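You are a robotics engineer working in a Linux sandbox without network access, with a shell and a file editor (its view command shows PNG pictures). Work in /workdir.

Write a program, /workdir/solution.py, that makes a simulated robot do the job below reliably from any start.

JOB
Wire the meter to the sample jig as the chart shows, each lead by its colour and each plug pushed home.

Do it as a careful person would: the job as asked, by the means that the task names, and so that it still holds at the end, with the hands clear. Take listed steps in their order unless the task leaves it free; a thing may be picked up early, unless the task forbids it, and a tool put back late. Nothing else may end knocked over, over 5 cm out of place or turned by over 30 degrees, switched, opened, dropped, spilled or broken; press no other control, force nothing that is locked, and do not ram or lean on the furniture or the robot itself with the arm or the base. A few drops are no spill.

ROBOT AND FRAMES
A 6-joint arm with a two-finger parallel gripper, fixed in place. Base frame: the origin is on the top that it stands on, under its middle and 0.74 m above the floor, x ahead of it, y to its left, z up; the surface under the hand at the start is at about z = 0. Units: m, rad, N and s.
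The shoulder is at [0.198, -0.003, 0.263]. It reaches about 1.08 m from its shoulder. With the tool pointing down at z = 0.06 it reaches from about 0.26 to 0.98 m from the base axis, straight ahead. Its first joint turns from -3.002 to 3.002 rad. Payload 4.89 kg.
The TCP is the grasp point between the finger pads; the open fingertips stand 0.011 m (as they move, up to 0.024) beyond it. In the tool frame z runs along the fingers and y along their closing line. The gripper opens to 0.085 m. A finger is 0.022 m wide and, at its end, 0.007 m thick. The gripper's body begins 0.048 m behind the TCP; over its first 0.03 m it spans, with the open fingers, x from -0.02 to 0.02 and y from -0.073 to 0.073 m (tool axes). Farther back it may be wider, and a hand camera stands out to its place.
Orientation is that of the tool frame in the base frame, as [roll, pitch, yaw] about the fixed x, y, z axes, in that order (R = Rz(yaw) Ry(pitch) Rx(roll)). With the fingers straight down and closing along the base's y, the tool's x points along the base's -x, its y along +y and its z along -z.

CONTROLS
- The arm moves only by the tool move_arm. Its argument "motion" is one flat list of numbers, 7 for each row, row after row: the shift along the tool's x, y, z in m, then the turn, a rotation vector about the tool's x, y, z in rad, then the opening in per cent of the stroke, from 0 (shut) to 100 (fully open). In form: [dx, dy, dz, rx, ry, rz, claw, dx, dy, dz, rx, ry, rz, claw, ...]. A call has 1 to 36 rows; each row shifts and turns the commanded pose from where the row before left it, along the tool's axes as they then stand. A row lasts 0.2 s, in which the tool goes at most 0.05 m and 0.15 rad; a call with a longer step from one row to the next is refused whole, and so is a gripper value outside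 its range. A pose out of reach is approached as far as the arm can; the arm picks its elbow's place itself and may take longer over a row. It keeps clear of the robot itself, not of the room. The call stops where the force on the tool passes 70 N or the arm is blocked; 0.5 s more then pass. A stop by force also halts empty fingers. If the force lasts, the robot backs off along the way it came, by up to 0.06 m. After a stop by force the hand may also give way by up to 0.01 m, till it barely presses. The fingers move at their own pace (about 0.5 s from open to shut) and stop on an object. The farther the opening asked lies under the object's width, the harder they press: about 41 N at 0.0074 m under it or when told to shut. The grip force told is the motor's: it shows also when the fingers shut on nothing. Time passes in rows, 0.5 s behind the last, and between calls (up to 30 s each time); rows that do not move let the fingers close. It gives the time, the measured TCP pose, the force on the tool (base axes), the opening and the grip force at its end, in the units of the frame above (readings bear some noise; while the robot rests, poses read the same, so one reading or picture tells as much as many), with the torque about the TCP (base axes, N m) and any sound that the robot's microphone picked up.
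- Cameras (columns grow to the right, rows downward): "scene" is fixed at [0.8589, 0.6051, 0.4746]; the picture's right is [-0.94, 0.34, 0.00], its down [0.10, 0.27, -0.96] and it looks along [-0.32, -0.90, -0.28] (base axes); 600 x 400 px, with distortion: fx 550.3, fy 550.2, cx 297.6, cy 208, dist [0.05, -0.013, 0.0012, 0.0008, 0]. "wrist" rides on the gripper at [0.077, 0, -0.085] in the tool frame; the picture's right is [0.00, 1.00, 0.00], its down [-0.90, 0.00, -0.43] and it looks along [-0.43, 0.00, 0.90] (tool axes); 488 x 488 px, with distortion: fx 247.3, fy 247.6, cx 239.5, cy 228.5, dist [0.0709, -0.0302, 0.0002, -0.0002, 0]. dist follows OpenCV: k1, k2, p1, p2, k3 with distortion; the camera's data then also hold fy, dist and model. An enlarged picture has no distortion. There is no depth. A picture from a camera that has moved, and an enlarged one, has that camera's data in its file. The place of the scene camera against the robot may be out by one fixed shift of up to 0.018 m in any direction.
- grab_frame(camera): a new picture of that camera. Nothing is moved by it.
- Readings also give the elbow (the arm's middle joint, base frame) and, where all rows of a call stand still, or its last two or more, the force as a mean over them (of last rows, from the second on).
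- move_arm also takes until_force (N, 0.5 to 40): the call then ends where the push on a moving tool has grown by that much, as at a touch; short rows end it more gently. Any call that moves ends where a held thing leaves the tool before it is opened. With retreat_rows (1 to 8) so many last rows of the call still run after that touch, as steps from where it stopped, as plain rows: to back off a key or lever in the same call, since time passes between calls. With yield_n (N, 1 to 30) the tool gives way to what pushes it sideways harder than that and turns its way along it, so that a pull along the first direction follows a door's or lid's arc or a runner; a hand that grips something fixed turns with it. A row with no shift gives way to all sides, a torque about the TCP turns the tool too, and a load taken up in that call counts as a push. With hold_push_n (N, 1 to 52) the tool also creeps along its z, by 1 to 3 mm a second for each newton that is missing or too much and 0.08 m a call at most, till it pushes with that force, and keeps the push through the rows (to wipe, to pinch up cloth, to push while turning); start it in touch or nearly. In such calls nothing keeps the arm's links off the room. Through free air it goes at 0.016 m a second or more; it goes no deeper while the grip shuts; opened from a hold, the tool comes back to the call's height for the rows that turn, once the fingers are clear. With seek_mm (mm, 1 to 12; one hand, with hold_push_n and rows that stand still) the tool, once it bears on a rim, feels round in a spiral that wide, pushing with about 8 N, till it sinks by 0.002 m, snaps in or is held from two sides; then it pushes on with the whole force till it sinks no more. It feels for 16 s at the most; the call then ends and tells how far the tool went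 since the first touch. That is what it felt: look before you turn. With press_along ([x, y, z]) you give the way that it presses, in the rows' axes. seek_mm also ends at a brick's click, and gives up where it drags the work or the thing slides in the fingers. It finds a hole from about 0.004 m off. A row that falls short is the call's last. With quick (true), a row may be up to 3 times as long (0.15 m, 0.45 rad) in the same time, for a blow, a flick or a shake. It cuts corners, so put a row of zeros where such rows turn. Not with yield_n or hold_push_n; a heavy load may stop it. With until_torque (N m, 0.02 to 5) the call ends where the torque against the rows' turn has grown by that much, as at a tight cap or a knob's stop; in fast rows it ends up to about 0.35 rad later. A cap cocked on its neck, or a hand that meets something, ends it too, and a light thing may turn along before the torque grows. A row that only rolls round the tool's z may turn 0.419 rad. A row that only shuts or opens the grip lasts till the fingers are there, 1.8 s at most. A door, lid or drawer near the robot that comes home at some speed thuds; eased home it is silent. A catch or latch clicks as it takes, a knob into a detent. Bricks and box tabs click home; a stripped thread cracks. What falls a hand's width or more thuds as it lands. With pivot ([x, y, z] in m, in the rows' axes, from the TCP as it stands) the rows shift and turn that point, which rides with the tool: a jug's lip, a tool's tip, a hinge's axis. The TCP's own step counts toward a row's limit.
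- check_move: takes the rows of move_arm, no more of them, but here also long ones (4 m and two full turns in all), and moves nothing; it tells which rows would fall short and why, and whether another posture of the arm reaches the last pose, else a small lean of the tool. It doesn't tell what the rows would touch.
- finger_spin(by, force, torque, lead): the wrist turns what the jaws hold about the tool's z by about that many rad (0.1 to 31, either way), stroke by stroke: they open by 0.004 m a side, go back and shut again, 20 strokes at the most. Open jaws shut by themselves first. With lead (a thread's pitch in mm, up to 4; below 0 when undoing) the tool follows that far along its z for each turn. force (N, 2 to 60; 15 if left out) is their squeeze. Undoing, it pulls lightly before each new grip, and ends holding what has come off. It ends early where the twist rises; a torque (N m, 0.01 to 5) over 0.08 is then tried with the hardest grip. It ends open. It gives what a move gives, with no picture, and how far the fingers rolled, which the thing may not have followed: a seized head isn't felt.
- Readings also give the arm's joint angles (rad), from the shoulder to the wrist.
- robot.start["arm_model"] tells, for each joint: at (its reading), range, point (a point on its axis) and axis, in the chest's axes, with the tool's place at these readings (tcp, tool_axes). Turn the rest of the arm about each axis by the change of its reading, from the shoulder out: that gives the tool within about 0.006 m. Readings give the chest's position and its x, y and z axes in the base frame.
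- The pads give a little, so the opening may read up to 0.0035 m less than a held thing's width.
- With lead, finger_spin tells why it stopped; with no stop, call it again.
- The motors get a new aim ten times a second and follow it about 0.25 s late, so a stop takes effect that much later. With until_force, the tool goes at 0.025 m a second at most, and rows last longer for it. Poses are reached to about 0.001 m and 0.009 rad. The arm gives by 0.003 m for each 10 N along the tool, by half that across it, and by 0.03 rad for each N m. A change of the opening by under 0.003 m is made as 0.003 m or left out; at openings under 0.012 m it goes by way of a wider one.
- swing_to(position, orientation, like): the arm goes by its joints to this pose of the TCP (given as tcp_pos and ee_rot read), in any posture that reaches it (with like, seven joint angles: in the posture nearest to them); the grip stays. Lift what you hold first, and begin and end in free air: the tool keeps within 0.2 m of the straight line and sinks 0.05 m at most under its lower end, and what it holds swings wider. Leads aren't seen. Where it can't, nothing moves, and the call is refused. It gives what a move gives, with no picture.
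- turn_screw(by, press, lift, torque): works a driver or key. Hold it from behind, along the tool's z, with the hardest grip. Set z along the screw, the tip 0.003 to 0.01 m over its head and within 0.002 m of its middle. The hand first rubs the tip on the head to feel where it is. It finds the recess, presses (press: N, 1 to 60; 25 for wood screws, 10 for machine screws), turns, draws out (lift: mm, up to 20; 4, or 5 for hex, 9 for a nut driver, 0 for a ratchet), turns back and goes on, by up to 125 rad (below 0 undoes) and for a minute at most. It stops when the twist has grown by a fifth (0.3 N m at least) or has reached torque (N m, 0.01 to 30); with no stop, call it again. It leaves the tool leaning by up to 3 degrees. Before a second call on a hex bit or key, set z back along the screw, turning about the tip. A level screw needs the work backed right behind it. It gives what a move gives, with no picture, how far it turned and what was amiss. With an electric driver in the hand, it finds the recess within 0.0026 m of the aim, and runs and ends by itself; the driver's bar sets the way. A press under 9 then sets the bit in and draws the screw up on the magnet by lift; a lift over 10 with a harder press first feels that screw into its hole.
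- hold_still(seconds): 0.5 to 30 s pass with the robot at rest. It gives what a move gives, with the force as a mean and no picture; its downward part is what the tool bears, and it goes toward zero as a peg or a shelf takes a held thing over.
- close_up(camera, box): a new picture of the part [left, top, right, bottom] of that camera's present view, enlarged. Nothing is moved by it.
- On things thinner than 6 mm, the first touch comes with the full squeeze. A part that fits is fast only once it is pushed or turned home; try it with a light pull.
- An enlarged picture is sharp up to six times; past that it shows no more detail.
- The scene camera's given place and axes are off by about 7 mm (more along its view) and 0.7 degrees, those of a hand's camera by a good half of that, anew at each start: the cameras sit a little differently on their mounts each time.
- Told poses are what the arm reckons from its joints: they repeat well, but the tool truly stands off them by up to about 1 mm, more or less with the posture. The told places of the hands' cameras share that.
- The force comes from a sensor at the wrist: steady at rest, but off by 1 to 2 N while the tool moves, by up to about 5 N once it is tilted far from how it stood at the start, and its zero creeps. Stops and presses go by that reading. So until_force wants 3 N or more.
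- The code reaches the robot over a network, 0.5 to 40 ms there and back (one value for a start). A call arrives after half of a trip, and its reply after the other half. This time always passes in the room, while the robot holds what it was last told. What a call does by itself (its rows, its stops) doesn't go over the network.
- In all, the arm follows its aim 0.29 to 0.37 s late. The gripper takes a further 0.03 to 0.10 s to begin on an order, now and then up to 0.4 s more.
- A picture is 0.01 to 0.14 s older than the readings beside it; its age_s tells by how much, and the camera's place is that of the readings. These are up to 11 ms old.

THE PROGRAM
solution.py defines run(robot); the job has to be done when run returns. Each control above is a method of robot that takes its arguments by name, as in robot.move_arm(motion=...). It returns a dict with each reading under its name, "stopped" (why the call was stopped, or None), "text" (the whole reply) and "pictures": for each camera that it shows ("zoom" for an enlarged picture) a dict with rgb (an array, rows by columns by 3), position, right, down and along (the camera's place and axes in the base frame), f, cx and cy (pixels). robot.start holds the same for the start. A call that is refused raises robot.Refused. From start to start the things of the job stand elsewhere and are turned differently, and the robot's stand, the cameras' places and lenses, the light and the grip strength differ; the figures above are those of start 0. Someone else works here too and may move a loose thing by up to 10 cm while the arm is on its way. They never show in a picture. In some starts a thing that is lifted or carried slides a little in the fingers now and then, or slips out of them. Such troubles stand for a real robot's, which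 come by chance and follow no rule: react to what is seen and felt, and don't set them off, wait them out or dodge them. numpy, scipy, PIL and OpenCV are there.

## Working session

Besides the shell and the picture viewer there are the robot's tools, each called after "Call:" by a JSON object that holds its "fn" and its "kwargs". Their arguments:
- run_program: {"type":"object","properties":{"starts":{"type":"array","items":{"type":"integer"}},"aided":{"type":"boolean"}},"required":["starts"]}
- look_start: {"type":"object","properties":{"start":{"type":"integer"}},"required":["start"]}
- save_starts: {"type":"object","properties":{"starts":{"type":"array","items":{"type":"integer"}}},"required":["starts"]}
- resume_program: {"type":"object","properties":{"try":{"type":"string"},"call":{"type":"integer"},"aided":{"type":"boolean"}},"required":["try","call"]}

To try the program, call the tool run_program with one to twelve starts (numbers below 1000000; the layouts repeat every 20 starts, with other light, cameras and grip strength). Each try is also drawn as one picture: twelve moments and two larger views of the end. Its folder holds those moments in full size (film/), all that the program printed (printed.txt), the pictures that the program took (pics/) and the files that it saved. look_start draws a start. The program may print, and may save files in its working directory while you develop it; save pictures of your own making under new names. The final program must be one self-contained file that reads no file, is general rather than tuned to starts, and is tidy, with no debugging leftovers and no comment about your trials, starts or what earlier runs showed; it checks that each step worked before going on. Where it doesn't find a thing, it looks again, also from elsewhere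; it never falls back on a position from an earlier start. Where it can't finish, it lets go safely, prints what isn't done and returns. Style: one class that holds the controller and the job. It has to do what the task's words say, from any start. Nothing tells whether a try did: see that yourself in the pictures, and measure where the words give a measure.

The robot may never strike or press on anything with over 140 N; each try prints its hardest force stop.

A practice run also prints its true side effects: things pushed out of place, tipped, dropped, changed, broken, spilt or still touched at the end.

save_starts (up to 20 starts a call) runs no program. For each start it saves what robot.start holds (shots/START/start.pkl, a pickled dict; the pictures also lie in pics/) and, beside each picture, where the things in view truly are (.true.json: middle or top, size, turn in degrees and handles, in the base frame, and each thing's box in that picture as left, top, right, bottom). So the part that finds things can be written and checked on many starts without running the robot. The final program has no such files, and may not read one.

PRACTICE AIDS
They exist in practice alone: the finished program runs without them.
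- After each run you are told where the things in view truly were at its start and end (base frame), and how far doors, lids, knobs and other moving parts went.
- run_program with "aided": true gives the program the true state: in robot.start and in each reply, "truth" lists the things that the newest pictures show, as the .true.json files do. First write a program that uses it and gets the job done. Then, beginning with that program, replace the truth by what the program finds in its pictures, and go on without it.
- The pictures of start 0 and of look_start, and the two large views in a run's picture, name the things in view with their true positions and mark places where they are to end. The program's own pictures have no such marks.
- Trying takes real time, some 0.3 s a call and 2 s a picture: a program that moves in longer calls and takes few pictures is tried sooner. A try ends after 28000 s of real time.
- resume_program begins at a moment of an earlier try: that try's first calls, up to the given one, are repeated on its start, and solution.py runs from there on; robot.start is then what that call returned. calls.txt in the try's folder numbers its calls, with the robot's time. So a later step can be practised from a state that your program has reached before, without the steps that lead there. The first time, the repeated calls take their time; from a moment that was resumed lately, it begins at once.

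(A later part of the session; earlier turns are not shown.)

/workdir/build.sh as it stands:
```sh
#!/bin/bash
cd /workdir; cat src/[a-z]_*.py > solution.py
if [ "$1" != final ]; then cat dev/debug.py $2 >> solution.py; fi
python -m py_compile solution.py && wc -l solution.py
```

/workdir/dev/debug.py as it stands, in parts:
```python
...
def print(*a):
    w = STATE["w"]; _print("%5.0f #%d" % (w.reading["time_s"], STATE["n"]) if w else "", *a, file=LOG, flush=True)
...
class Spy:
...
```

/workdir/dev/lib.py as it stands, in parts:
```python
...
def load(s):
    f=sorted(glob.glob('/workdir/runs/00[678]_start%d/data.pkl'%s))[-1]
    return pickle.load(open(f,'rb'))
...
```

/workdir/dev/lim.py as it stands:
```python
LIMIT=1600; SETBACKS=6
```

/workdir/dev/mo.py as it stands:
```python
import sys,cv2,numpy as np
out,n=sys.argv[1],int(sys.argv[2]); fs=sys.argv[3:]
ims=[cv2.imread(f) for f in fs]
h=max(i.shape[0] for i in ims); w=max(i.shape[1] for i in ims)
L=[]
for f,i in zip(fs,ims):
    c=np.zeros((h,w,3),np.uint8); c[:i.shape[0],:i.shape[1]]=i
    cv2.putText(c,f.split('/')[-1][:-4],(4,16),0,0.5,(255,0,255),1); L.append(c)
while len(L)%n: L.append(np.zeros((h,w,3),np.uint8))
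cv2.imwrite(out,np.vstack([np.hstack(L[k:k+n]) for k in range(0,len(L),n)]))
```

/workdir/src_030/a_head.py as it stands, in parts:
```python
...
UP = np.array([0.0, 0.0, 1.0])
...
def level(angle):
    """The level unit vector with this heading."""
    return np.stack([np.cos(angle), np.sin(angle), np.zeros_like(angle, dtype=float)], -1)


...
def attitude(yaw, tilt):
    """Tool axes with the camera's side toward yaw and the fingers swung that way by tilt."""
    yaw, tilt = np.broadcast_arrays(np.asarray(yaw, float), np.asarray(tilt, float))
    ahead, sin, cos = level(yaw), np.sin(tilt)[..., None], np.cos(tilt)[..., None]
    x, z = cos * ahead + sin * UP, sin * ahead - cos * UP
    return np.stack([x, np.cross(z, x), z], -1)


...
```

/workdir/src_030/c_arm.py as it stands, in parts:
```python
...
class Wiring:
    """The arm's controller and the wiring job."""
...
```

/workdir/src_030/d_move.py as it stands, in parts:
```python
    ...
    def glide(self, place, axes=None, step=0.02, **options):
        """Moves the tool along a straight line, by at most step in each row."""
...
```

```bash
cd /workdir; cat runs/031_start110/log.txt; cat runs/031_start110/calls.txt; echo; grep -vE "press|sight_held|in_hand|top |ring " runs/031_start142/log.txt | cut -c1-190 | head -70; echo; grep -n -A14 "plug_in (blue" runs/031_start98/log.txt | cut -c1-160
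```

```text
    0 #1 !! ["out of reach, approached as far as the arm can: row 1 (row 1: the arm would meet the robot's body; short by 0.014 m and 0.0 rad)"]
    1 #1 Stopped: there is no free way for the arm.
    2 #3 !! ["out of reach, approached as far as the arm can: row 1 (row 1: the arm would meet the robot's body; short by 0.012 m and 0.0 rad)"]
    3 #3 Not fully wired: red, yellow, blue, green, black.
1 0.9 s move_arm
2 2.4 s move_arm
3 3.2 s move_arm

   57 #44 survey {'red': (2, 1), 'yel': (2, 0), 'blu': (2, 1), 'bla': (2, 1), 'gre': (2, 0)}
   57 #44 next_plug (blue([-323  207    6] h175 p0), 2) 
   64 #50 measure blue([-322  208    6] h173 p0) m0.63
   64 #50 > pull_cord (blue([-322  208    6] h173 p0), grip(c1.56 [-127  208   25] o11.5)) 
   73 #55 take 0.0032 
   89 #61 !! ['heard: thud']
   90 #63 !! ['heard: thud']
  113 #77 survey {'red': (2, 1), 'yel': (2, 0), 'blu': (0, 0), 'bla': (2, 1), 'gre': (2, 0)}
  113 #77 next_plug (yellow([227 196   6] h170 p0), 6) 
  120 #83 measure yellow([234 196   6] h173 p0) m0.49
  120 #83 > plug_in (yellow([234 196   6] h173 p0), grip(c0.00 [262 193  27] o19.5)) {'socket': 6}
  134 #92 take 0.0128 
  170 #115 enter 0.0054 
  220 #150 pull_out False 
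  284 #196 survey {'red': (2, 0), 'yel': (2, 1), 'blu': (0, 0), 'bla': (2, 1), 'gre': (2, 1)}
  284 #196 next_plug (red([353 140   6] h0 p0), 5) 
  294 #202 measure red([354 141   6] h0 p0) m0.68
  294 #202 > plug_in (red([354 141   6] h0 p0), grip(c0.00 [325 141  27] o19.5)) {'socket': 5}
  308 #211 take 0.0128 
  345 #233 enter 0.0118 
  385 #261 survey {'red': (1, 0), 'yel': (2, 1), 'blu': (0, 0), 'bla': (2, 1), 'gre': (2, 1)}
  385 #261 next_plug (red([-176  254    6] h130 p0), 0) 
  393 #267 measure red([-174  253    6] h129 p0) m0.71
  393 #267 > plug_in (red([-174  253    6] h129 p0), grip(c0.47 [-157  231   27] o21.6)) {'socket': 0}
  405 #276 take 0.0128 
  430 #290 enter 0.0105 
  469 #318 survey {'yel': (2, 1), 'blu': (0, 0), 'bla': (2, 1), 'gre': (2, 1)}
  469 #318 next_plug (yellow([-345  175    6] h170 p0), 1) 
  478 #324 measure yellow([-345  174    6] h172 p0) m0.44
  478 #324 > plug_in (yellow([-345  174    6] h172 p0), grip(c0.00 [-317  171   27] o19.5)) {'socket': 1}
  491 #333 take 0.0128 
  528 #355 enter 0.0118 
  569 #383 survey {'yel': (1, 0), 'blu': (0, 0), 'bla': (2, 0), 'gre': (2, 1)}
  569 #383 next_plug (yellow([-179  -26   55] h-160 p0), 6) 
  579 #389 measure None m-0.00
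  579 #389 Setback: the yellow plug wasn't seen from near.
  603 #407 survey {'yel': (1, 0), 'blu': (0, 0), 'bla': (2, 1), 'gre': (2, 1)}
  603 #407 next_plug (yellow([151 277   6] h170 p0), 6) 
  610 #413 measure None m0.03
  610 #413 Setback: the yellow plug wasn't seen from near.
  634 #431 survey {'yel': (1, 0), 'blu': (0, 0), 'bla': (2, 1), 'gre': (2, 1)}
  634 #431 next_plug (yellow([-13 273   6] h0 p0), 6) 
  642 #437 measure None m0.19
  642 #437 Setback: the yellow plug wasn't seen from near.
  666 #455 survey {'yel': (1, 0), 'blu': (0, 0), 'bla': (2, 0), 'gre': (2, 1)}
  666 #455 next_plug (yellow([-177  -25   55] h-160 p0), 6) 
  674 #461 measure None m0.00
  674 #461 Setback: the yellow plug wasn't seen from near.
  698 #479 survey {'yel': (1, 0), 'blu': (0, 0), 'bla': (2, 1), 'gre': (2, 1)}
  698 #479 next_plug (yellow([-37 274   6] h-180 p0), 6) 
  706 #485 measure None m0.19
  706 #485 Setback: the yellow plug wasn't seen from near.
  731 #503 survey {'yel': (1, 0), 'blu': (0, 0), 'bla': (2, 0), 'gre': (2, 1)}
  731 #503 next_plug (black([-110  287    6] h0 p0), 3) 
  738 #509 measure None m0.17
  738 #509 Setback: the black plug wasn't seen from near.
  763 #527 survey {'yel': (1, 0), 'blu': (0, 0), 'bla': (2, 1), 'gre': (2, 1)}
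  763 #527 next_plug (black([-377   54    6] h-175 p0), 3) 
  773 #533 measure black([-376   55    6] h-169 p0) m0.35
  773 #533 > plug_in (black([-376   55    6] h-169 p0), grip(c0.00 [-349   61   27] o19.5)) {'socket': 3}
  787 #542 take 0.0128 
  812 #554 enter 0.0079 
  850 #582 survey {'yel': (1, 0), 'blu': (0, 0), 'bla': (1, 0), 'gre': (2, 1)}
  850 #582 next_plug (black([125  71   6] h-10 p0), 9) 
  858 #588 measure black([123  72   6] h-10 p0) m0.44
  858 #588 > shift_plug (black([123  72   6] h-10 p0), grip(c1.00 [109  75  32] o37.0)) 
  858 #588 free_place black([131 115   6] h0 p0) 
  871 #594 take 0.0300 
  871 #595 !! ['stopped in row 3: the held thing left the tool; the commanded pose is now the measured one']
  872 #595 Setback: the black plug slipped out.

62:  410 #274 > plug_in (blue([-274  188    6] h171 p0), grip(c0.00 [-246  184   27] o19.5)) {'socket': 2}
63-  413 #277 top 2 None
64-  422 #283 take 0.0128 
65-  422 #283 in_hand held(blue f=[-10.8  -0.   33.3] tilt=54.5) 
66-  429 #287 sight_held held(blue f=[-10.1   0.3  34.9] tilt=52.2) m0.72
67-  432 #290 ring 2 [-0.1 -1. ]
68-  432 #291 sight_held held(blue f=[-10.4   0.3  34.4] tilt=53.7) m0.74
69-  454 #302 sight_held held(blue f=[-10.3   0.5  34.6] tilt=53.4) m0.74
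70-  460 #305 enter 0.0122 
71-  464 #309 press 5 0.0097 7.4 [-1.1, -0.1, 3.6] False
72-  468 #311 press 32 0.0067 4.2 [1.5, 4.9, 33.0] True
73-  469 #312 press 50 0.0076 0.7 [3.2, 7.5, 49.8] True
74-  471 #313 press 3 0.0076 0.8 [0.1, -1.2, 3.4] True
75-  501 #333 survey {'red': (2, 0), 'blu': (1, 0), 'gre': (2, 1)}
76-  501 #333 next_plug (blue([264 163   6] h25 p0), 8) 
--
78:  508 #339 > plug_in (blue([266 165   6] h26 p0), grip(c0.00 [241 153  27] o19.5)) {'socket': 8}
79-  512 #342 top 8 None
80-  521 #348 take 0.0128 
81-  521 #348 in_hand held(blue f=[-10.9   0.   33. ] tilt=55.2) 
82-  527 #352 sight_held held(blue f=[-10.    0.5  34.5] tilt=53.0) m0.72
83-  530 #355 ring 8 None
84-  530 #356 sight_held held(blue f=[-10.1   0.6  34.1] tilt=53.3) m0.70
85-  546 #362 enter 0.0104 
86-  551 #366 press 5 0.0097 9.6 [-0.1, -0.9, 2.4] False
87-  554 #368 press 32 0.0067 7.4 [2.3, 3.0, 30.9] False
88-  556 #369 press 50 0.0071 0.5 [8.0, 5.5, 47.3] True
89-  558 #370 press 3 0.0071 0.6 [6.6, 1.2, 3.4] True
90-  585 #390 survey {'red': (2, 0), 'gre': (2, 0)}
91-  585 #390 next_plug (red([196 194   6] h-4 p0), 5) 
92-  594 #396 measure red([197 193   6] h-6 p0) m0.70
```

View /workdir/runs/031_start110/film.png

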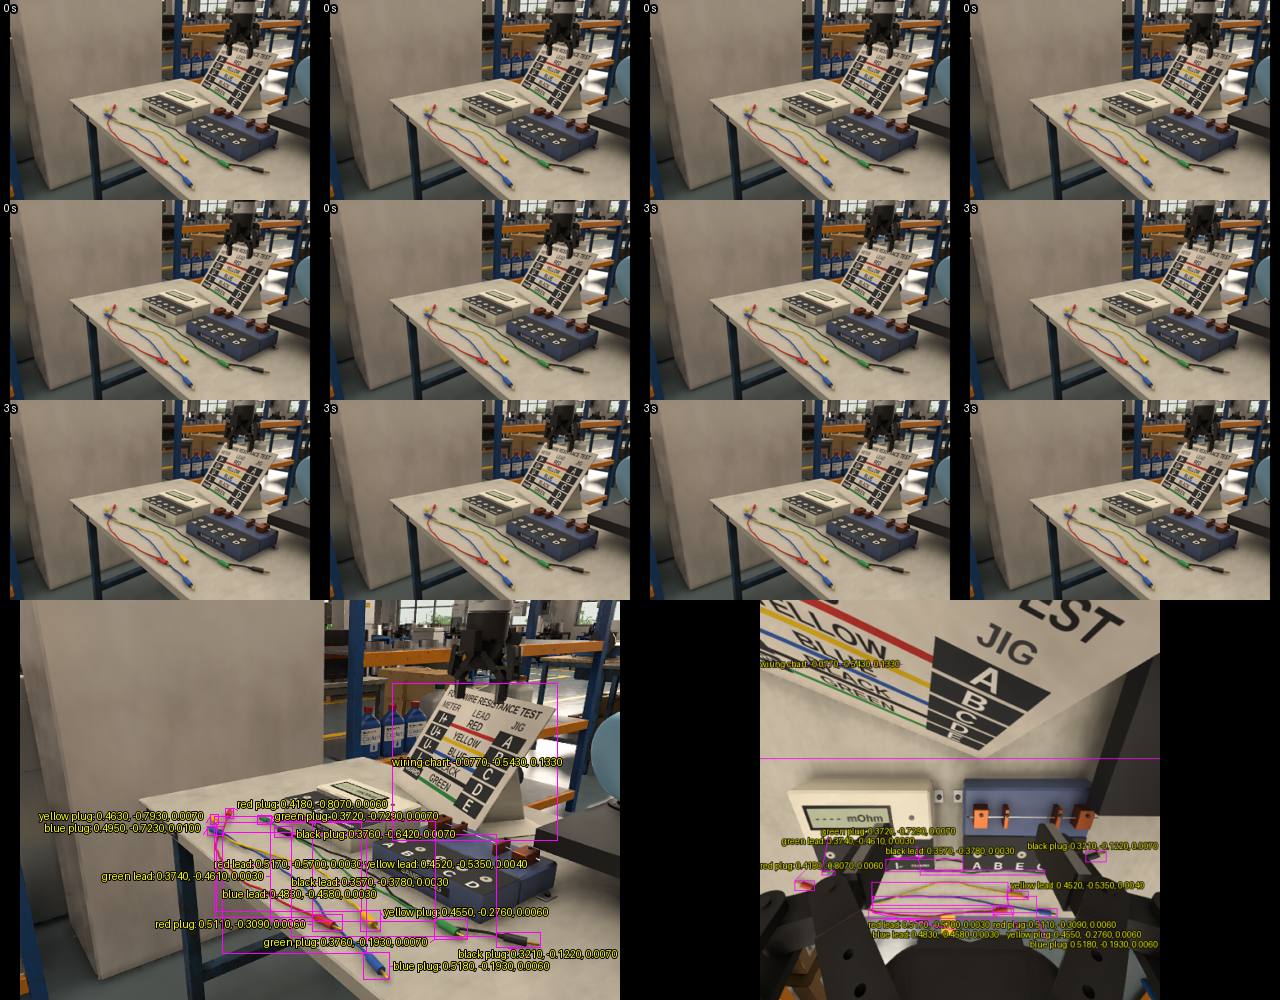

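Call:
{"fn": "save_starts", "kwargs": {"starts": [110,90,130,150,170,190,210,230]}}

```text
shots/110: start.pkl, pics/000_scene.true.json, pics/000_wrist.true.json
shots/90: start.pkl, pics/000_scene.true.json, pics/000_wrist.true.json
shots/130: start.pkl, pics/000_scene.true.json, pics/000_wrist.true.json
shots/150: start.pkl, pics/000_scene.true.json, pics/000_wrist.true.json
shots/170: start.pkl, pics/000_scene.true.json, pics/000_wrist.true.json
shots/190: start.pkl, pics/000_scene.true.json, pics/000_wrist.true.json
shots/210: start.pkl, pics/000_scene.true.json, pics/000_wrist.true.json
shots/230: start.pkl, pics/000_scene.true.json, pics/000_wrist.true.json
```

```bash
cd /workdir; python - <<'E'
import pickle,glob,numpy as np
for f in sorted(glob.glob('shots/*/start.pkl'),key=lambda f:int(f.split('/')[1])):
    s=pickle.load(open(f,'rb')); print(f.split('/')[1],s['tcp_pos'],s['ee_rot'],s['joint angles'],s['elbow'],s['chest position'])
print(s['arm_model'])
E
```

```text
0 [0.1842, -0.4491, 0.329] [3.142, 0.0, 3.141] [-1.593, -0.066, 0.0, 1.937, 1.871, 1.571, -1.593] [0.068, 0.0279, 0.6871] [0.0, -0.0, 0.263]
1 [0.4764, -0.4013, 0.2662] [3.141, 0.0, -3.141] [-1.0, 0.255, 0.0, 1.752, 2.007, 1.571, -1.002] [0.1239, -0.0871, 0.674] [-0.0002, -0.0002, 0.263]
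2 [0.2884, -0.4906, 0.2997] [-3.14, 0.0, -3.142] [-1.386, 0.138, 0.0, 1.805, 1.944, 1.571, -1.386] [0.0779, -0.0561, 0.684] [-0.0, 0.0, 0.2629]
3 [0.4751, -0.1939, 0.3348] [-3.141, 0.0, -3.141] [-0.733, -0.089, 0.0, 1.943, 1.854, 1.571, -0.733] [0.036, 0.031, 0.686] [-0.0001, 0.0, 0.2631]
4 [0.5366, -0.1444, 0.3325] [3.142, 0.0, -3.141] [-0.567, 0.01, 0.0, 1.854, 1.864, 1.571, -0.567] [0.0669, 0.0039, 0.6882] [0.0001, 0.0, 0.2631]
5 [0.1795, -0.5473, 0.3048] [-3.142, 0.0, -3.141] [-1.597, 0.178, 0.0, 1.742, 1.922, 1.571, -1.597] [0.065, -0.0762, 0.681] [0.0002, -0.0001, 0.2629]
6 [0.5178, -0.1114, 0.3358] [3.141, 0.0, -3.142] [-0.527, -0.058, 0.0, 1.913, 1.854, 1.571, -0.527] [0.042, 0.0181, 0.687] [-0.0, -0.0, 0.263]
7 [0.1933, -0.4559, 0.2992] [3.142, 0.0, 3.142] [-1.573, -0.017, 0.0, 1.972, 1.955, 1.571, -1.571] [0.0671, 0.0079, 0.6879] [-0.0, -0.0001, 0.2628]
8 [0.4497, -0.2674, 0.2935] [3.141, 0.0, -3.141] [-0.888, -0.019, 0.0, 1.988, 1.97, 1.571, -0.888] [0.061, 0.0099, 0.6881] [-0.0001, 0.0001, 0.2629]
9 [0.0515, -0.4961, 0.274] [-3.142, 0.0, 3.14] [-1.861, 0.059, 0.0, 1.963, 2.023, 1.571, -1.861] [0.0602, -0.0259, 0.6868] [-0.0001, 0.0001, 0.2631]
10 [-0.0226, -0.5629, 0.2909] [3.14, 0.0, 3.142] [-1.955, 0.211, 0.0, 1.74, 1.95, 1.571, -1.955] [0.033, -0.085, 0.6789] [0.0, 0.0, 0.263]
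11 [0.123, -0.5606, 0.2825] [3.141, -0.002, 3.142] [-1.698, 0.208, 0.0, 1.768, 1.977, 1.573, -1.698] [0.056, -0.0881, 0.6791] [0.0002, -0.0, 0.263]
12 [0.5004, -0.2896, 0.2818] [3.141, 0.0, 3.141] [-0.84, 0.124, 0.0, 1.869, 1.993, 1.571, -0.838] [0.1, -0.0339, 0.6849] [-0.0002, -0.0, 0.2629]
13 [0.0785, -0.6275, 0.3131] [3.142, 0.0, -3.142] [-1.756, 0.328, 0.0, 1.527, 1.855, 1.571, -1.756] [0.0418, -0.1361, 0.665] [0.0, 0.0001, 0.2629]
14 [0.4483, -0.2704, 0.3304] [-3.14, 0.0, -3.141] [-0.895, -0.049, 0.0, 1.918, 1.871, 1.573, -0.895] [0.0522, 0.021, 0.688] [-0.0001, 0.0001, 0.2629]
15 [0.4284, -0.0982, 0.3519] [3.14, 0.002, -3.139] [-0.621, -0.307, 0.0, 2.068, 1.763, 1.567, -0.623] [-0.0398, 0.08, 0.668] [0.0001, 0.0001, 0.263]
16 [0.5626, -0.0906, 0.2712] [-3.141, 0.0, -3.142] [-0.443, 0.096, 0.0, 1.93, 2.028, 1.571, -0.443] [0.1, -0.0109, 0.686] [0.0, -0.0001, 0.2629]
17 [0.376, -0.4268, 0.3556] [-3.142, 0.002, 3.141] [-1.189, 0.075, 0.0, 1.726, 1.801, 1.571, -1.19] [0.0781, -0.0269, 0.687] [-0.0, 0.0, 0.2631]
18 [0.1219, -0.6185, 0.321] [-3.141, 0.0, 3.142] [-1.688, 0.309, 0.0, 1.532, 1.841, 1.571, -1.688] [0.0519, -0.1291, 0.668] [0.0001, -0.0002, 0.2632]
19 [0.5514, -0.0626, 0.2695] [3.141, -0.002, -3.14] [-0.4, 0.063, 0.0, 1.972, 2.033, 1.573, -0.403] [0.087, -0.0039, 0.6869] [-0.0001, -0.0002, 0.263]
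90 [0.4098, -0.1379, 0.3012] [-3.142, 0.0, 3.141] [-0.74, -0.284, 0.0, 2.187, 1.902, 1.571, -0.74] [-0.0228, 0.086, 0.6709] [0.0001, -0.0001, 0.263]
110 [0.0531, -0.4281, 0.2617] [-3.141, 0.0, 3.142] [-1.906, -0.096, 0.0, 2.15, 2.056, 1.571, -1.904] [0.0799, 0.0359, 0.686] [-0.0001, 0.0001, 0.263]
130 [-0.0091, -0.56, 0.3031] [3.141, 0.0, 3.141] [-1.934, 0.19, 0.0, 1.733, 1.923, 1.571, -1.934] [0.0379, -0.0778, 0.6799] [-0.0, -0.0001, 0.263]
150 [0.2931, -0.4191, 0.3557] [3.141, 0.0, 3.141] [-1.346, -0.049, 0.0, 1.852, 1.801, 1.571, -1.347] [0.0622, 0.0221, 0.6881] [0.0, 0.0001, 0.2632]
170 [0.524, -0.2168, 0.2666] [-3.14, 0.002, -3.135] [-0.702, 0.105, 0.0, 1.937, 2.044, 1.571, -0.707] [0.098, -0.0229, 0.686] [0.0001, 0.0001, 0.263]
190 [0.4493, -0.3489, 0.3389] [-3.141, 0.0, -3.141] [-0.99, 0.066, 0.0, 1.778, 1.845, 1.571, -0.99] [0.0809, -0.0199, 0.6869] [0.0001, 0.0002, 0.263]
210 [0.1442, -0.5459, 0.3384] [3.142, 0.0, -3.141] [-1.663, 0.136, 0.0, 1.703, 1.84, 1.571, -1.663] [0.0619, -0.0581, 0.684] [-0.0001, -0.0, 0.2631]
230 [0.4718, -0.0788, 0.3337] [3.141, 0.002, -3.142] [-0.515, -0.192, 0.0, 2.032, 1.841, 1.571, -0.513] [-0.007, 0.0459, 0.6801] [-0.0001, -0.0001, 0.263]
{'at': [-0.51435, -0.19146, 0.0, 2.03226, 1.84167, 1.57045, -0.51382], 'range': [[-2.96706, 2.96706], [-1.65806, 1.95477], [0.0, 0.0], [0.03491, 2.86234], [-1.15192, 4.76475], [-2.96706, 2.96706], [-3.05433, 3.05433]], 'point': [[0.06, 0.0, 0.0], [0.1279, 0.1201, 0.0], [0.1279, 0.1201, 0.0], [-0.007, 0.0459, 0.4173], [0.3219, -0.14, 0.3127], [0.3844, -0.0294, 0.3127], [0.4716, -0.0786, 0.2128]], 'axis': [[0.0, 0.0, 1.0], [0.492, 0.8706, 0.0], [0.0, 0.0, 0.0], [0.492, 0.8706, 0.0], [-0.492, -0.8706, 0.0], [-0.8706, 0.492, -0.001], [0.001, -0.0003, -1.0]], 'slides': [False, False, False, False, False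, False, False], 'tcp': [0.4717, -0.0787, 0.0708], 'tool_axes': [[-1.0, 0.0005, -0.001], [0.0005, 1.0, -0.0003], [0.001, -0.0003, -1.0]]}
```

```bash
cd /workdir; grep -l "robot's body" runs/*/log.txt runs/*/printed.txt 2>/dev/null; grep -h "robot's body" runs/*/log.txt | cut -c1-220 | head; cat > dev/x6.py <<'E'
def experiment(robot):
    w = STATE["w"] = Wiring(Spy(robot))
    R = w.aim[1]
    for name, d in dict(up=[0,0,.16], up_out=[0,-.1,.16], up_x=[.1,0,.16], x=[.15,0,0], mx=[-.15,0,0], out=[0,-.15,0], inw=[0,.1,0], up2=[0,0,.02], up3=[0,0,.03], upmx=[-.1,0,.16], xx=[.2,0,.1]).items():
        rows = list(R.T @ (np.array(d) / 8)) + [0, 0, 0, 100]
        r = robot.check_move(motion=[float(x) for x in rows * 8]); print(name, r["text"])
    r = robot.move_arm(motion=[0, 0, -0.04, 0, 0, 0, 100]); print(r["text"])
    r = robot.move_arm(motion=[0, 0, -0.02, 0, 0, 0, 100]); print(r["text"])
    p = robot.grab_frame(camera="scene")["pictures"]["scene"]; cv2.imwrite("sc.png", p["rgb"][..., ::-1])
E
./build.sh dev "dev/lim.py dev/res.py dev/x6.py"
```

```text
runs/031_start110/log.txt
    0 #1 !! ["out of reach, approached as far as the arm can: row 1 (row 1: the arm would meet the robot's body; short by 0.014 m and 0.0 rad)"]
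    2 #3 !! ["out of reach, approached as far as the arm can: row 1 (row 1: the arm would meet the robot's body; short by 0.012 m and 0.0 rad)"]
1701 solution.py
```

Call:
{"fn": "run_program", "kwargs": {"starts": [110]}}

```text
start 110: the program ran to its end; ended at 2 s after 14 calls; force stops 0; side effects: none; picture: runs/033_start110/film.png
truly, at the start (base frame, m): red lead middle [0.517, -0.57, 0.003]; red plug middle [0.418, -0.807, 0.006], turned 146.0 degrees; red plug middle [0.511, -0.309, 0.006], turned 12.0 degrees; yellow lead middle [0.452, -0.535, 0.004]; yellow plug middle [0.463, -0.793, 0.007], turned -10.0 degrees; yellow plug middle [0.455, -0.276, 0.006], turned 168.0 degrees; blue lead middle [0.483, -0.458, 0.003]; blue plug middle [0.495, -0.723, 0.01], turned -171.0 degrees; blue plug middle [0.518, -0.193, 0.006], turned -12.0 degrees; black lead middle [0.357, -0.378, 0.003]; black plug middle [0.376, -0.642, 0.007], turned -167.0 degrees; black plug middle [0.321, -0.122, 0.007], turned 27.0 degrees; green lead middle [0.374, -0.461, 0.003]; green plug middle [0.372, -0.729, 0.007], turned -176.0 degrees; green plug middle [0.376, -0.193, 0.007], turned -9.0 degrees; wiring chart middle [-0.077, -0.543, 0.133], turned 68.0 degrees
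truly, at the end (base frame, m): red lead middle [0.517, -0.57, 0.003]; red plug middle [0.418, -0.807, 0.006], turned 146.0 degrees; red plug middle [0.511, -0.309, 0.006], turned 12.0 degrees; yellow lead middle [0.452, -0.535, 0.004]; yellow plug middle [0.463, -0.793, 0.007], turned -10.0 degrees; yellow plug middle [0.455, -0.276, 0.006], turned 168.0 degrees; blue lead middle [0.483, -0.458, 0.003]; blue plug middle [0.495, -0.723, 0.01], turned -171.0 degrees; blue plug middle [0.518, -0.193, 0.006], turned -12.0 degrees; black lead middle [0.357, -0.378, 0.003]; black plug middle [0.376, -0.642, 0.007], turned -167.0 degrees; black plug middle [0.321, -0.122, 0.007], turned 27.0 degrees; green lead middle [0.374, -0.461, 0.003]; green plug middle [0.372, -0.729, 0.007], turned -176.0 degrees; green plug middle [0.376, -0.193, 0.007], turned -9.0 degrees; wiring chart middle [-0.077, -0.543, 0.133], turned 68.0 degrees
```

```bash
cd /workdir; cut -c1-420 runs/033_start110/log.txt; python dev/mo.py o.png 2 runs/033_start110/sc.png shots/110/pics/000_wrist.png
```

```text
    0 #0 up would fall short: row 2, 3, 4, 5, 6, 7, 8 (row 2: the arm would meet the robot's body; short by 0.014 m and 0.0 rad; no clear posture reaches the last pose from here; it does with the tool turned by [-0.192, 0.192, 0.0] rad about the base axes)
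    0 #0 up_out every row is in reach
    0 #0 up_x every row is in reach
    0 #0 x every row is in reach
    0 #0 mx would fall short: row 1, 2, 3, 4, 5, 6, 7, 8 (row 1: the arm would meet the robot's body; short by 0.018 m and 0.0 rad; no clear posture reaches the last pose from here; it does with the tool turned by [0.367, 0.367, 0.0] rad about the base axes)
    0 #0 out every row is in reach
    0 #0 inw would fall short: row 1, 2, 3, 4, 5, 6, 7, 8 (row 1: the arm would meet the robot's body; short by 0.012 m and 0.0 rad; no clear posture reaches the last pose from here; it does with the tool turned by [-0.262, 0.0, 0.0] rad about the base axes)
    0 #0 up2 every row is in reach
    0 #0 up3 every row is in reach
    0 #0 upmx would fall short: row 1, 2, 3, 4, 5, 6, 7, 8 (row 1: the arm would meet the robot's body; short by 0.021 m and 0.0 rad; no clear posture reaches the last pose from here; it does with the tool turned by [0.192, 0.192, 0.0] rad about the base axes)
    0 #0 xx every row is in reach
    0 #0 time_s: 1.3
tcp_pos: [0.0535, -0.4277, 0.2881]
ee_rot: [-3.141, 0.0, 3.142]
wrist_force: [0.1, 0.0, -0.6]
moment: [0.0, 0.02, 0.0]
gripper_width: 0.0851
finger_force: 0.0
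joint angles: [-1.904, -0.127, 0.0, 2.105, 1.977, 1.571, -1.904]
elbow: [0.0842, 0.0491, 0.6848]
out of reach, approached as far as the arm can: row 1 (row 1: the arm would meet the robot's body; short by 0.014 m and 0.0 rad)
joints allow a turn about the tool's z of: [0.0, -1.047]
chest position: [-0.0001, 0.0001, 0.263]
chest axes: [[1.0, 0.0, 0.0], [0.0, 1.0, 0.0], [0.0, 0.0, 1.0]]
    0 #0 time_s: 2.2
tcp_pos: [0.0535, -0.4278, 0.288]
ee_rot: [-3.141, 0.0, 3.142]
wrist_force: [-0.1, -0.1, -0.5]
moment: [0.02, -0.01, 0.0]
gripper_width: 0.0851
finger_force: 0.2
joint angles: [-1.904, -0.127, 0.0, 2.103, 1.977, 1.571, -1.904]
elbow: [0.0842, 0.0491, 0.6848]
out of reach, approached as far as the arm can: row 1 (row 1: the arm would meet the robot's body; short by 0.02 m and 0.0 rad)
joints allow a turn about the tool's z of: [0.0, -1.047]
chest position: [-0.0001, 0.0001, 0.263]
chest axes: [[1.0, 0.0, 0.0], [0.0, 1.0, 0.0], [0.0, 0.0, 1.0]]
```

View /workdir/o.png

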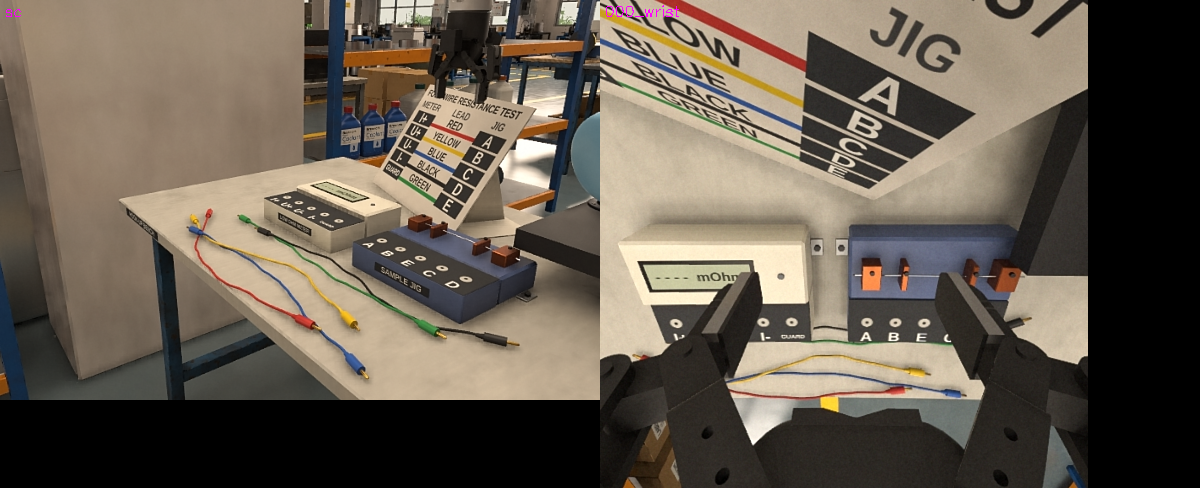

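```bash
cd /workdir; cat > dev/x6.py <<'E'
import re
def experiment(robot):
    w = STATE["w"] = Wiring(Spy(robot))
    w.glide(w.aim[0] + [0.1, -0.1, 0.14], step=0.04)
    p0, R = w.aim
    for z in (0.2, 0.3, 0.42, 0.55):
        for h in np.arange(-2.5, 0.9, 0.3):
            out = []
            for yaw in (np.pi, h, h + np.pi / 2):
                A = attitude(yaw, 0.0)
                P = [0.7 * level(h) + 0.45 * UP] + [r * level(h) + z * UP for r in np.arange(0.7, 0.24, -0.02)]
                a, F, m = p0, R, []
                for p in P:
                    m += [*(F.T @ (p - a)), *Rotation.from_matrix(F.T @ A).as_rotvec(), 100]; a, F = p, A
                try: t = robot.check_move(motion=[float(x) for x in m])["text"]
                except robot.Refused as e: t = "refused"
                g = re.search(r"\(row (\d+): ([^;]*)", t)
                out.append("%.2f %-28s" % (0.74 - 0.02 * int(g.group(1)), g.group(2)[-28:]) if g else "%-33s" % t[:20])
            print("z%.2f h%.1f" % (z, h), *out)
E
./build.sh dev "dev/lim.py dev/res.py dev/x6.py"
```

```text
1711 solution.py
```

Call:
{"fn": "run_program", "kwargs": {"starts": [110]}}

```text
start 110: the program ran to its end; ended at 7 s after 145 calls; force stops 0; side effects: none; picture: runs/034_start110/film.png
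truly, at the start (base frame, m): red lead middle [0.517, -0.57, 0.003]; red plug middle [0.418, -0.807, 0.006], turned 146.0 degrees; red plug middle [0.511, -0.309, 0.006], turned 12.0 degrees; yellow lead middle [0.452, -0.535, 0.004]; yellow plug middle [0.463, -0.793, 0.007], turned -10.0 degrees; yellow plug middle [0.455, -0.276, 0.006], turned 168.0 degrees; blue lead middle [0.483, -0.458, 0.003]; blue plug middle [0.495, -0.723, 0.01], turned -171.0 degrees; blue plug middle [0.518, -0.193, 0.006], turned -12.0 degrees; black lead middle [0.357, -0.378, 0.003]; black plug middle [0.376, -0.642, 0.007], turned -167.0 degrees; black plug middle [0.321, -0.122, 0.007], turned 27.0 degrees; green lead middle [0.374, -0.461, 0.003]; green plug middle [0.372, -0.729, 0.007], turned -176.0 degrees; green plug middle [0.376, -0.193, 0.007], turned -9.0 degrees; wiring chart middle [-0.077, -0.543, 0.133], turned 68.0 degrees
truly, at the end (base frame, m): red lead middle [0.517, -0.57, 0.003]; red plug middle [0.418, -0.807, 0.006], turned 146.0 degrees; red plug middle [0.511, -0.309, 0.006], turned 12.0 degrees; yellow lead middle [0.452, -0.535, 0.004]; yellow plug middle [0.463, -0.793, 0.007], turned -10.0 degrees; yellow plug middle [0.455, -0.276, 0.006], turned 168.0 degrees; blue lead middle [0.483, -0.458, 0.003]; blue plug middle [0.495, -0.723, 0.01], turned -171.0 degrees; blue plug middle [0.518, -0.193, 0.006], turned -12.0 degrees; black lead middle [0.357, -0.378, 0.003]; black plug middle [0.376, -0.642, 0.007], turned -167.0 degrees; black plug middle [0.321, -0.122, 0.007], turned 27.0 degrees; green lead middle [0.374, -0.461, 0.003]; green plug middle [0.372, -0.729, 0.007], turned -176.0 degrees; green plug middle [0.376, -0.193, 0.007], turned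 -9.0 degrees; wiring chart middle [-0.077, -0.543, 0.133], turned 68.0 degrees
```

```bash
cd /workdir; cut -c10-200 $(ls -d runs/*_start110 | tail -1)/log.txt
```

```text
z0.20 h-2.5 0.72  would meet the robot's body 0.72  would meet the robot's body 0.72  would meet the robot's body
z0.20 h-2.2 0.72  would meet the robot's body 0.72  would meet the robot's body 0.72  would meet the robot's body
z0.20 h-1.9 0.72  would meet the robot's body 0.72  would meet the robot's body 0.72 s end (1 is at the shoulder)
z0.20 h-1.6 0.60  would meet the robot's body 0.72 s end (1 is at the shoulder) 0.72 s end (1 is at the shoulder)
z0.20 h-1.3 every row is in reac              0.72 s end (1 is at the shoulder) every row is in reac             
z0.20 h-1.0 every row is in reac              0.72 s end (1 is at the shoulder) every row is in reac             
z0.20 h-0.7 every row is in reac              0.72 s end (1 is at the shoulder) every row is in reac             
z0.20 h-0.4 0.26  would meet the robot's body 0.72 s end (1 is at the shoulder) every row is in reac             
z0.20 h-0.1 every row is in reac              0.72 s end (1 is at the shoulder) every row is in reac             
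z0.20 h0.2 0.26  would meet the robot's body every row is in reac              every row is in reac             
z0.20 h0.5 0.26  would meet the robot's body every row is in reac              every row is in reac             
z0.20 h0.8 every row is in reac              every row is in reac              every row is in reac             
z0.30 h-2.5 0.72  would meet the robot's body 0.72  would meet the robot's body 0.72  would meet the robot's body
z0.30 h-2.2 0.72  would meet the robot's body 0.72  would meet the robot's body 0.72  would meet the robot's body
z0.30 h-1.9 0.72  would meet the robot's body 0.72  would meet the robot's body 0.72 s end (1 is at the shoulder)
z0.30 h-1.6 0.62  would meet the robot's body 0.72 s end (1 is at the shoulder) 0.72 s end (1 is at the shoulder)
z0.30 h-1.3 every row is in reac              0.72 s end (1 is at the shoulder) 0.30  would meet the robot's body
z0.30 h-1.0 every row is in reac              0.72 s end (1 is at the shoulder) every row is in reac             
z0.30 h-0.7 every row is in reac              0.72 s end (1 is at the shoulder) every row is in reac             
z0.30 h-0.4 every row is in reac              0.72 s end (1 is at the shoulder) every row is in reac             
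z0.30 h-0.1 every row is in reac              0.72 s end (1 is at the shoulder) every row is in reac             
z0.30 h0.2 every row is in reac              every row is in reac              every row is in reac             
z0.30 h0.5 every row is in reac              every row is in reac              every row is in reac             
z0.30 h0.8 every row is in reac              every row is in reac              every row is in reac             
z0.42 h-2.5 0.72  would meet the robot's body 0.72  would meet the robot's body 0.72  would meet the robot's body
z0.42 h-2.2 0.72  would meet the robot's body 0.72  would meet the robot's body 0.72  would meet the robot's body
z0.42 h-1.9 0.72  would meet the robot's body 0.72  would meet the robot's body 0.72 s end (1 is at the shoulder)
z0.42 h-1.6 0.46  would meet the robot's body 0.72 s end (1 is at the shoulder) 0.72 s end (1 is at the shoulder)
z0.42 h-1.3 every row is in reac              0.72 s end (1 is at the shoulder) 0.30  would meet the robot's body
z0.42 h-1.0 every row is in reac              0.72 s end (1 is at the shoulder) every row is in reac             
z0.42 h-0.7 every row is in reac              0.72 s end (1 is at the shoulder) every row is in reac             
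z0.42 h-0.4 every row is in reac              0.72 s end (1 is at the shoulder) every row is in reac             
z0.42 h-0.1 every row is in reac              0.72 s end (1 is at the shoulder) every row is in reac             
z0.42 h0.2 every row is in reac              every row is in reac              every row is in reac             
z0.42 h0.5 every row is in reac              every row is in reac              every row is in reac             
z0.42 h0.8 every row is in reac              every row is in reac              every row is in reac             
z0.55 h-2.5 0.72  would meet the robot's body 0.72  would meet the robot's body 0.72  would meet the robot's body
z0.55 h-2.2 0.72  would meet the robot's body 0.72  would meet the robot's body 0.72  would meet the robot's body
z0.55 h-1.9 0.72  would meet the robot's body 0.72  would meet the robot's body 0.72 s end (1 is at the shoulder)
z0.55 h-1.6 0.62  would meet the robot's body 0.72 s end (1 is at the shoulder) 0.72 s end (1 is at the shoulder)
z0.55 h-1.3 0.34  would meet the robot's body 0.72 s end (1 is at the shoulder) 0.34  would meet the robot's body
z0.55 h-1.0 every row is in reac              0.72 s end (1 is at the shoulder) every row is in reac             
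z0.55 h-0.7 every row is in reac              0.72 s end (1 is at the shoulder) every row is in reac             
z0.55 h-0.4 every row is in reac              0.72 s end (1 is at the shoulder) every row is in reac             
z0.55 h-0.1 every row is in reac              0.72 s end (1 is at the shoulder) every row is in reac             
z0.55 h0.2 every row is in reac              every row is in reac              every row is in reac             
z0.55 h0.5 every row is in reac              every row is in reac              every row is in reac             
z0.55 h0.8 every row is in reac              every row is in reac              every row is in reac             
```

```bash
cd /workdir/runs/031_start142; ls | grep -E "map|fit_0|fit_1" | tr '\n' ' '; python ../../dev/mo.py ../../o.png 1 map_044.png map_077.png map_383.png; python ../../dev/mo.py ../../o2.png 1 fit_083.jpg fit_324.jpg; sed -n 1,45p log.txt | cut -c1-150 | grep -A28 "plug_in (yellow(\[234"
```

```text
fit_050.jpg fit_083.jpg fit_096.jpg fit_096.pkl fit_100.jpg fit_100.pkl fit_111.jpg fit_111.pkl map_044.png map_077.png map_196.png map_261.png map_318.png map_383.png map_407.png map_431.png map_455.png map_479.png map_503.png map_527.png map_582.png   120 #83 > plug_in (yellow([234 196   6] h173 p0), grip(c0.00 [262 193  27] o19.5)) {'socket': 6}
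  124 #86 top 6 None
  134 #92 take 0.0128 
  134 #92 in_hand held(yellow f=[-11.5  -0.   32.5] tilt=55.0) 
  140 #96 sight_held held(yellow f=[-10.7  -0.4  34.4] tilt=54.1) m0.68
  143 #99 ring 6 [-1.  -0.3]
  143 #100 sight_held held(yellow f=[-11.7  -0.3  34.2] tilt=56.7) m0.70
  163 #111 sight_held held(yellow f=[-11.4   0.7  34.7] tilt=56.0) m0.63
  170 #115 enter 0.0054 
  176 #119 press 5 0.0096 6.3 [0.3, 0.9, 0.0] False
  179 #121 press 32 0.0 -28.4 [0.9, -0.2, 0.0] False
  181 #122 press 50 0.0 -30.9 [1.9, 8.1, 50.5] False
  183 #123 press 3 0.0 -30.8 [-0.4, 0.3, 4.3] False
  189 #128 press 5 0.01 0.1 [0.5, 0.3, -0.4] False
  192 #130 press 32 0.0 -30.6 [0.9, 2.0, 14.8] False
  194 #131 press 50 0.0 -30.7 [0.0, 6.7, 48.9] False
  196 #132 press 3 0.0 -30.6 [0.2, 1.0, 4.5] False
  202 #137 press 5 0.01 0.1 [-0.1, 0.0, 0.2] False
  205 #139 press 32 0.0 -30.6 [-0.3, 1.3, 17.8] False
  207 #140 press 50 0.0 -30.7 [1.7, 8.2, 51.7] False
  209 #141 press 3 0.0 -30.6 [-0.3, 0.7, 4.5] False
  215 #146 press 5 0.01 -0.1 [0.4, 0.8, -0.1] False
  220 #150 pull_out False 
  225 #154 press 5 0.01 -1.1 [0.2, 0.7, -0.3] False
  228 #156 press 32 0.0 -30.6 [1.3, 1.6, 18.6] False
  230 #157 press 50 0.0 -30.7 [0.6, 6.0, 50.8] False
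  232 #158 press 3 0.0 -30.6 [-0.4, 0.4, 4.5] False
  238 #163 press 5 0.01 0.4 [0.5, 0.2, -0.8] False
  241 #165 press 32 0.0 -30.8 [0.5, 0.8, 15.0] False
```

View /workdir/o.png

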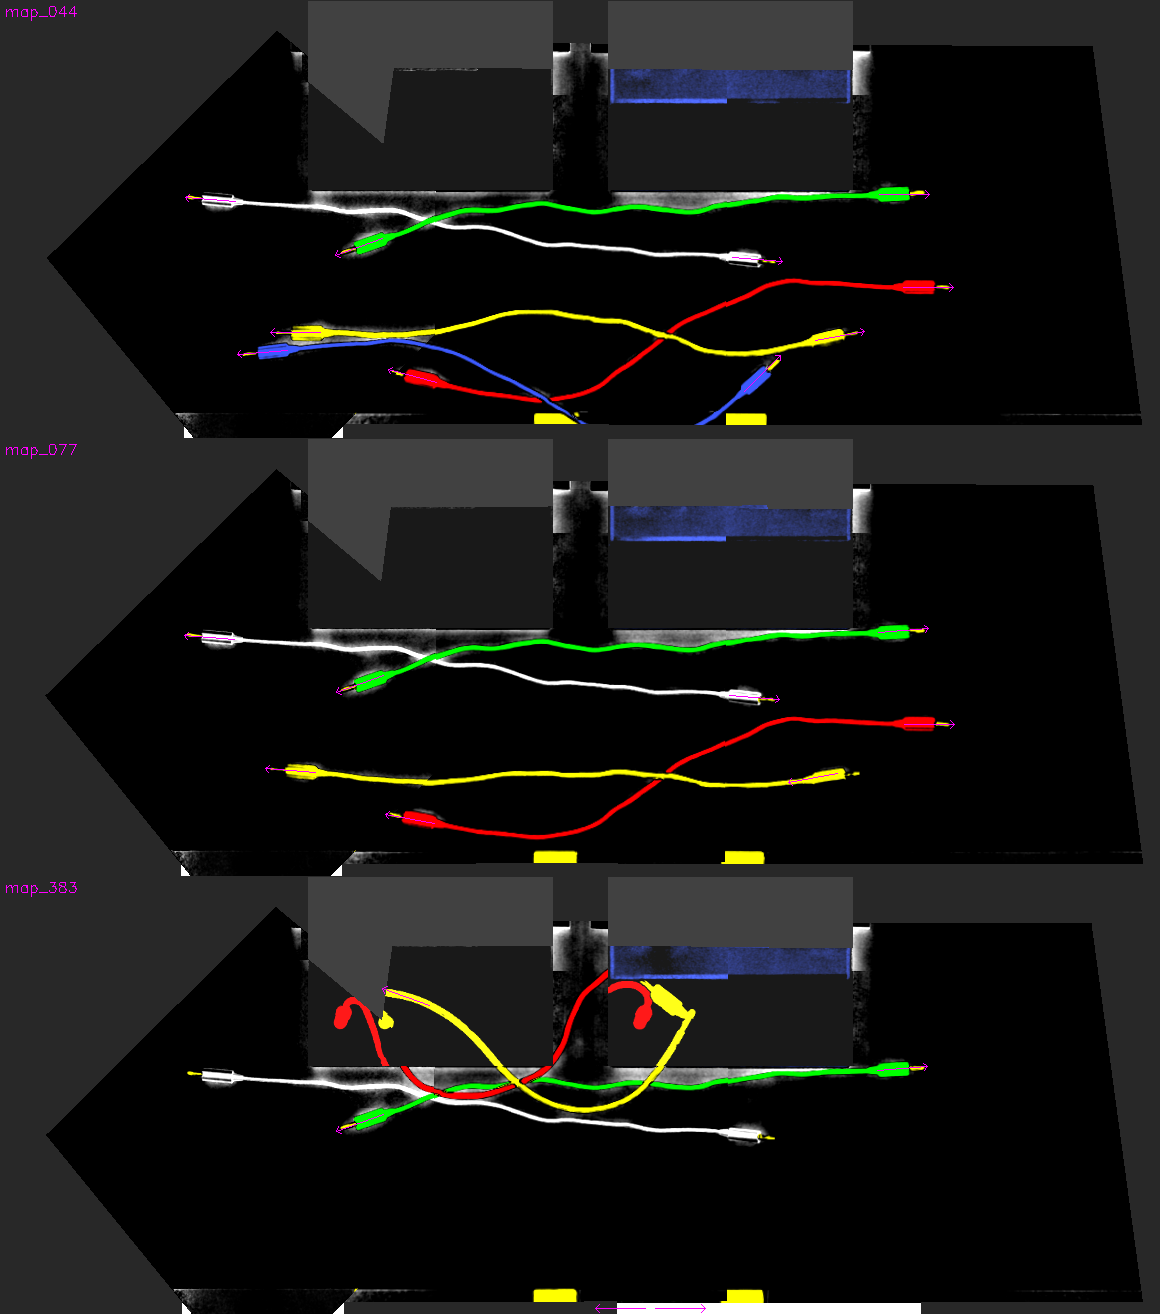

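View /workdir/o2.png

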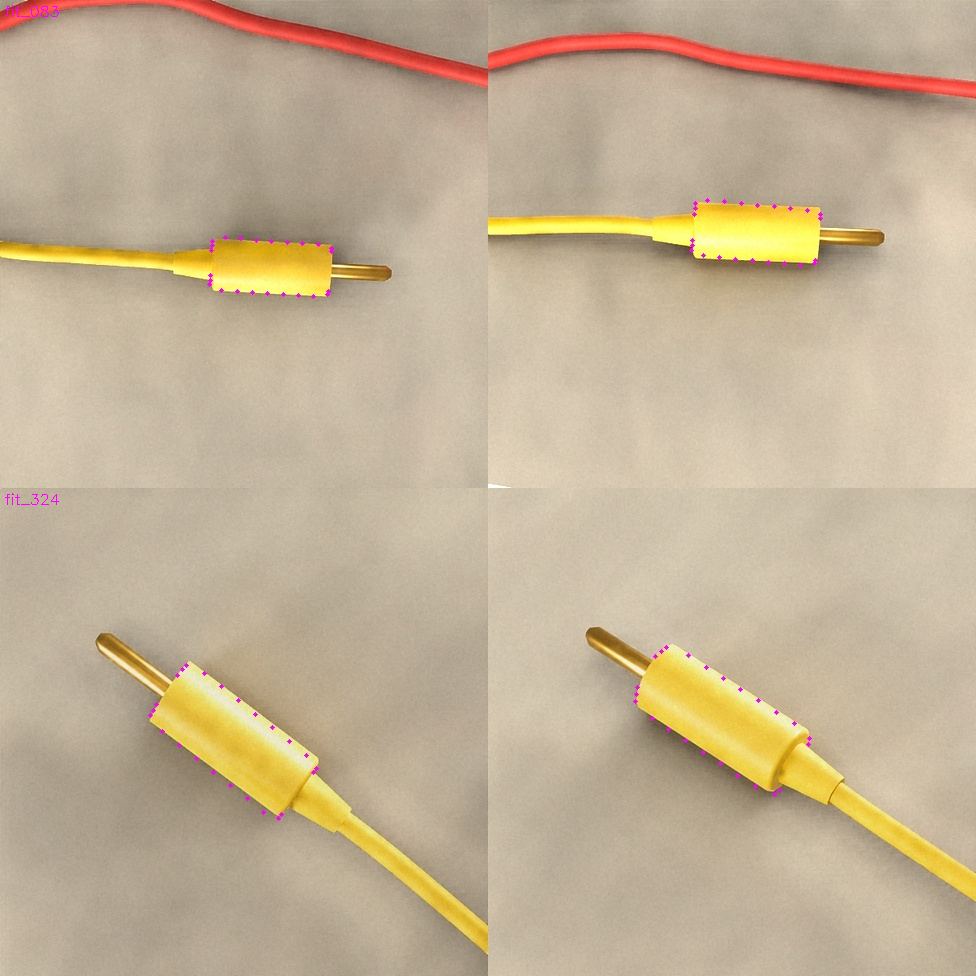

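```bash
cd /workdir/runs/031_start98; grep -E "press 3 |plug_in" log.txt | cut -c1-110; ls pics | tail -12 | tr '\n' ' '; python ../../dev/mo.py ../../o.png 3 top_277.jpg ring_290.jpg fit_302.jpg $(ls pics/*zoom.png | tail -2) top_342.jpg; cat calls.txt | sed -n 300,316p
```

```text
   65 #50 > plug_in (yellow([307 214   6] h-3 p0), grip(c0.00 [279 216  27] o19.5)) {'socket': 6}
  117 #81 press 3 0.0076 0.7 [2.5, 1.3, 3.5] True
  153 #107 > plug_in (yellow([-257  248    6] h146 p0), grip(c0.00 [-233  233   27] o19.5)) {'socket': 1}
  202 #138 press 3 0.0067 0.6 [6.7, -2.2, 3.5] True
  238 #164 > plug_in (black([365  61   6] h-3 p0), grip(c0.00 [336  63  27] o19.5)) {'socket': 9}
  289 #193 press 3 0.0076 0.3 [1.7, -1.6, 3.7] True
  324 #219 > plug_in (black([-158  101    6] h178 p0), grip(c0.00 [-130  101   27] o19.5)) {'socket': 3}
  373 #248 press 3 0.0076 0.8 [4.4, -2.7, 3.5] True
  410 #274 > plug_in (blue([-274  188    6] h171 p0), grip(c0.00 [-246  184   27] o19.5)) {'socket': 2}
  471 #313 press 3 0.0076 0.8 [0.1, -1.2, 3.4] True
  508 #339 > plug_in (blue([266 165   6] h26 p0), grip(c0.00 [241 153  27] o19.5)) {'socket': 8}
  558 #370 press 3 0.0071 0.6 [6.6, 1.2, 3.4] True
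  594 #396 > plug_in (red([197 193   6] h-6 p0), grip(c0.00 [168 196  27] o19.5)) {'socket': 5}
  646 #427 press 3 0.0076 0.6 [3.4, -0.3, 3.7] True
  680 #453 > plug_in (red([-362  134    6] h162 p0), grip(c0.00 [-335  125   27] o19.5)) {'socket': 0}
  731 #484 press 3 0.0076 0.6 [2.3, -1.3, 3.6] True
  819 #543 > plug_in (green([238  82   6] h-23 p0), grip(c0.09 [214  92  27] o19.5)) {'socket': 7}
  871 #574 press 3 0.0071 0.5 [5.7, -2.4, 4.2] True
  906 #600 > plug_in (green([-284  119    6] h166 p0), grip(c0.00 [-257  113   27] o19.5)) {'socket': 4}
  966 #639 press 3 0.0076 0.9 [5.6, -3.0, 3.4] True
670_zoom.json 670_zoom.png 681_zoom.json 681_zoom.png 698_wrist.json 698_wrist.png 704_wrist.json 704_wrist.png 707_zoom.json 707_zoom.png 710_zoom.json 710_zoom.png 300 446.1 s move_arm
301 454.1 s move_arm
302 454.2 s close_up
303 455.1 s move_arm
304 456.1 s move_arm
305 459.5 s move_arm
306 460.6 s move_arm
307 462.1 s move_arm
308 463.2 s move_arm
309 464.5 s move_arm
310 465.6 s move_arm
311 467.5 s move_arm
312 469.4 s move_arm
313 471.3 s move_arm
314 473.1 s move_arm
315 475.5 s move_arm
316 476.4 s move_arm
```

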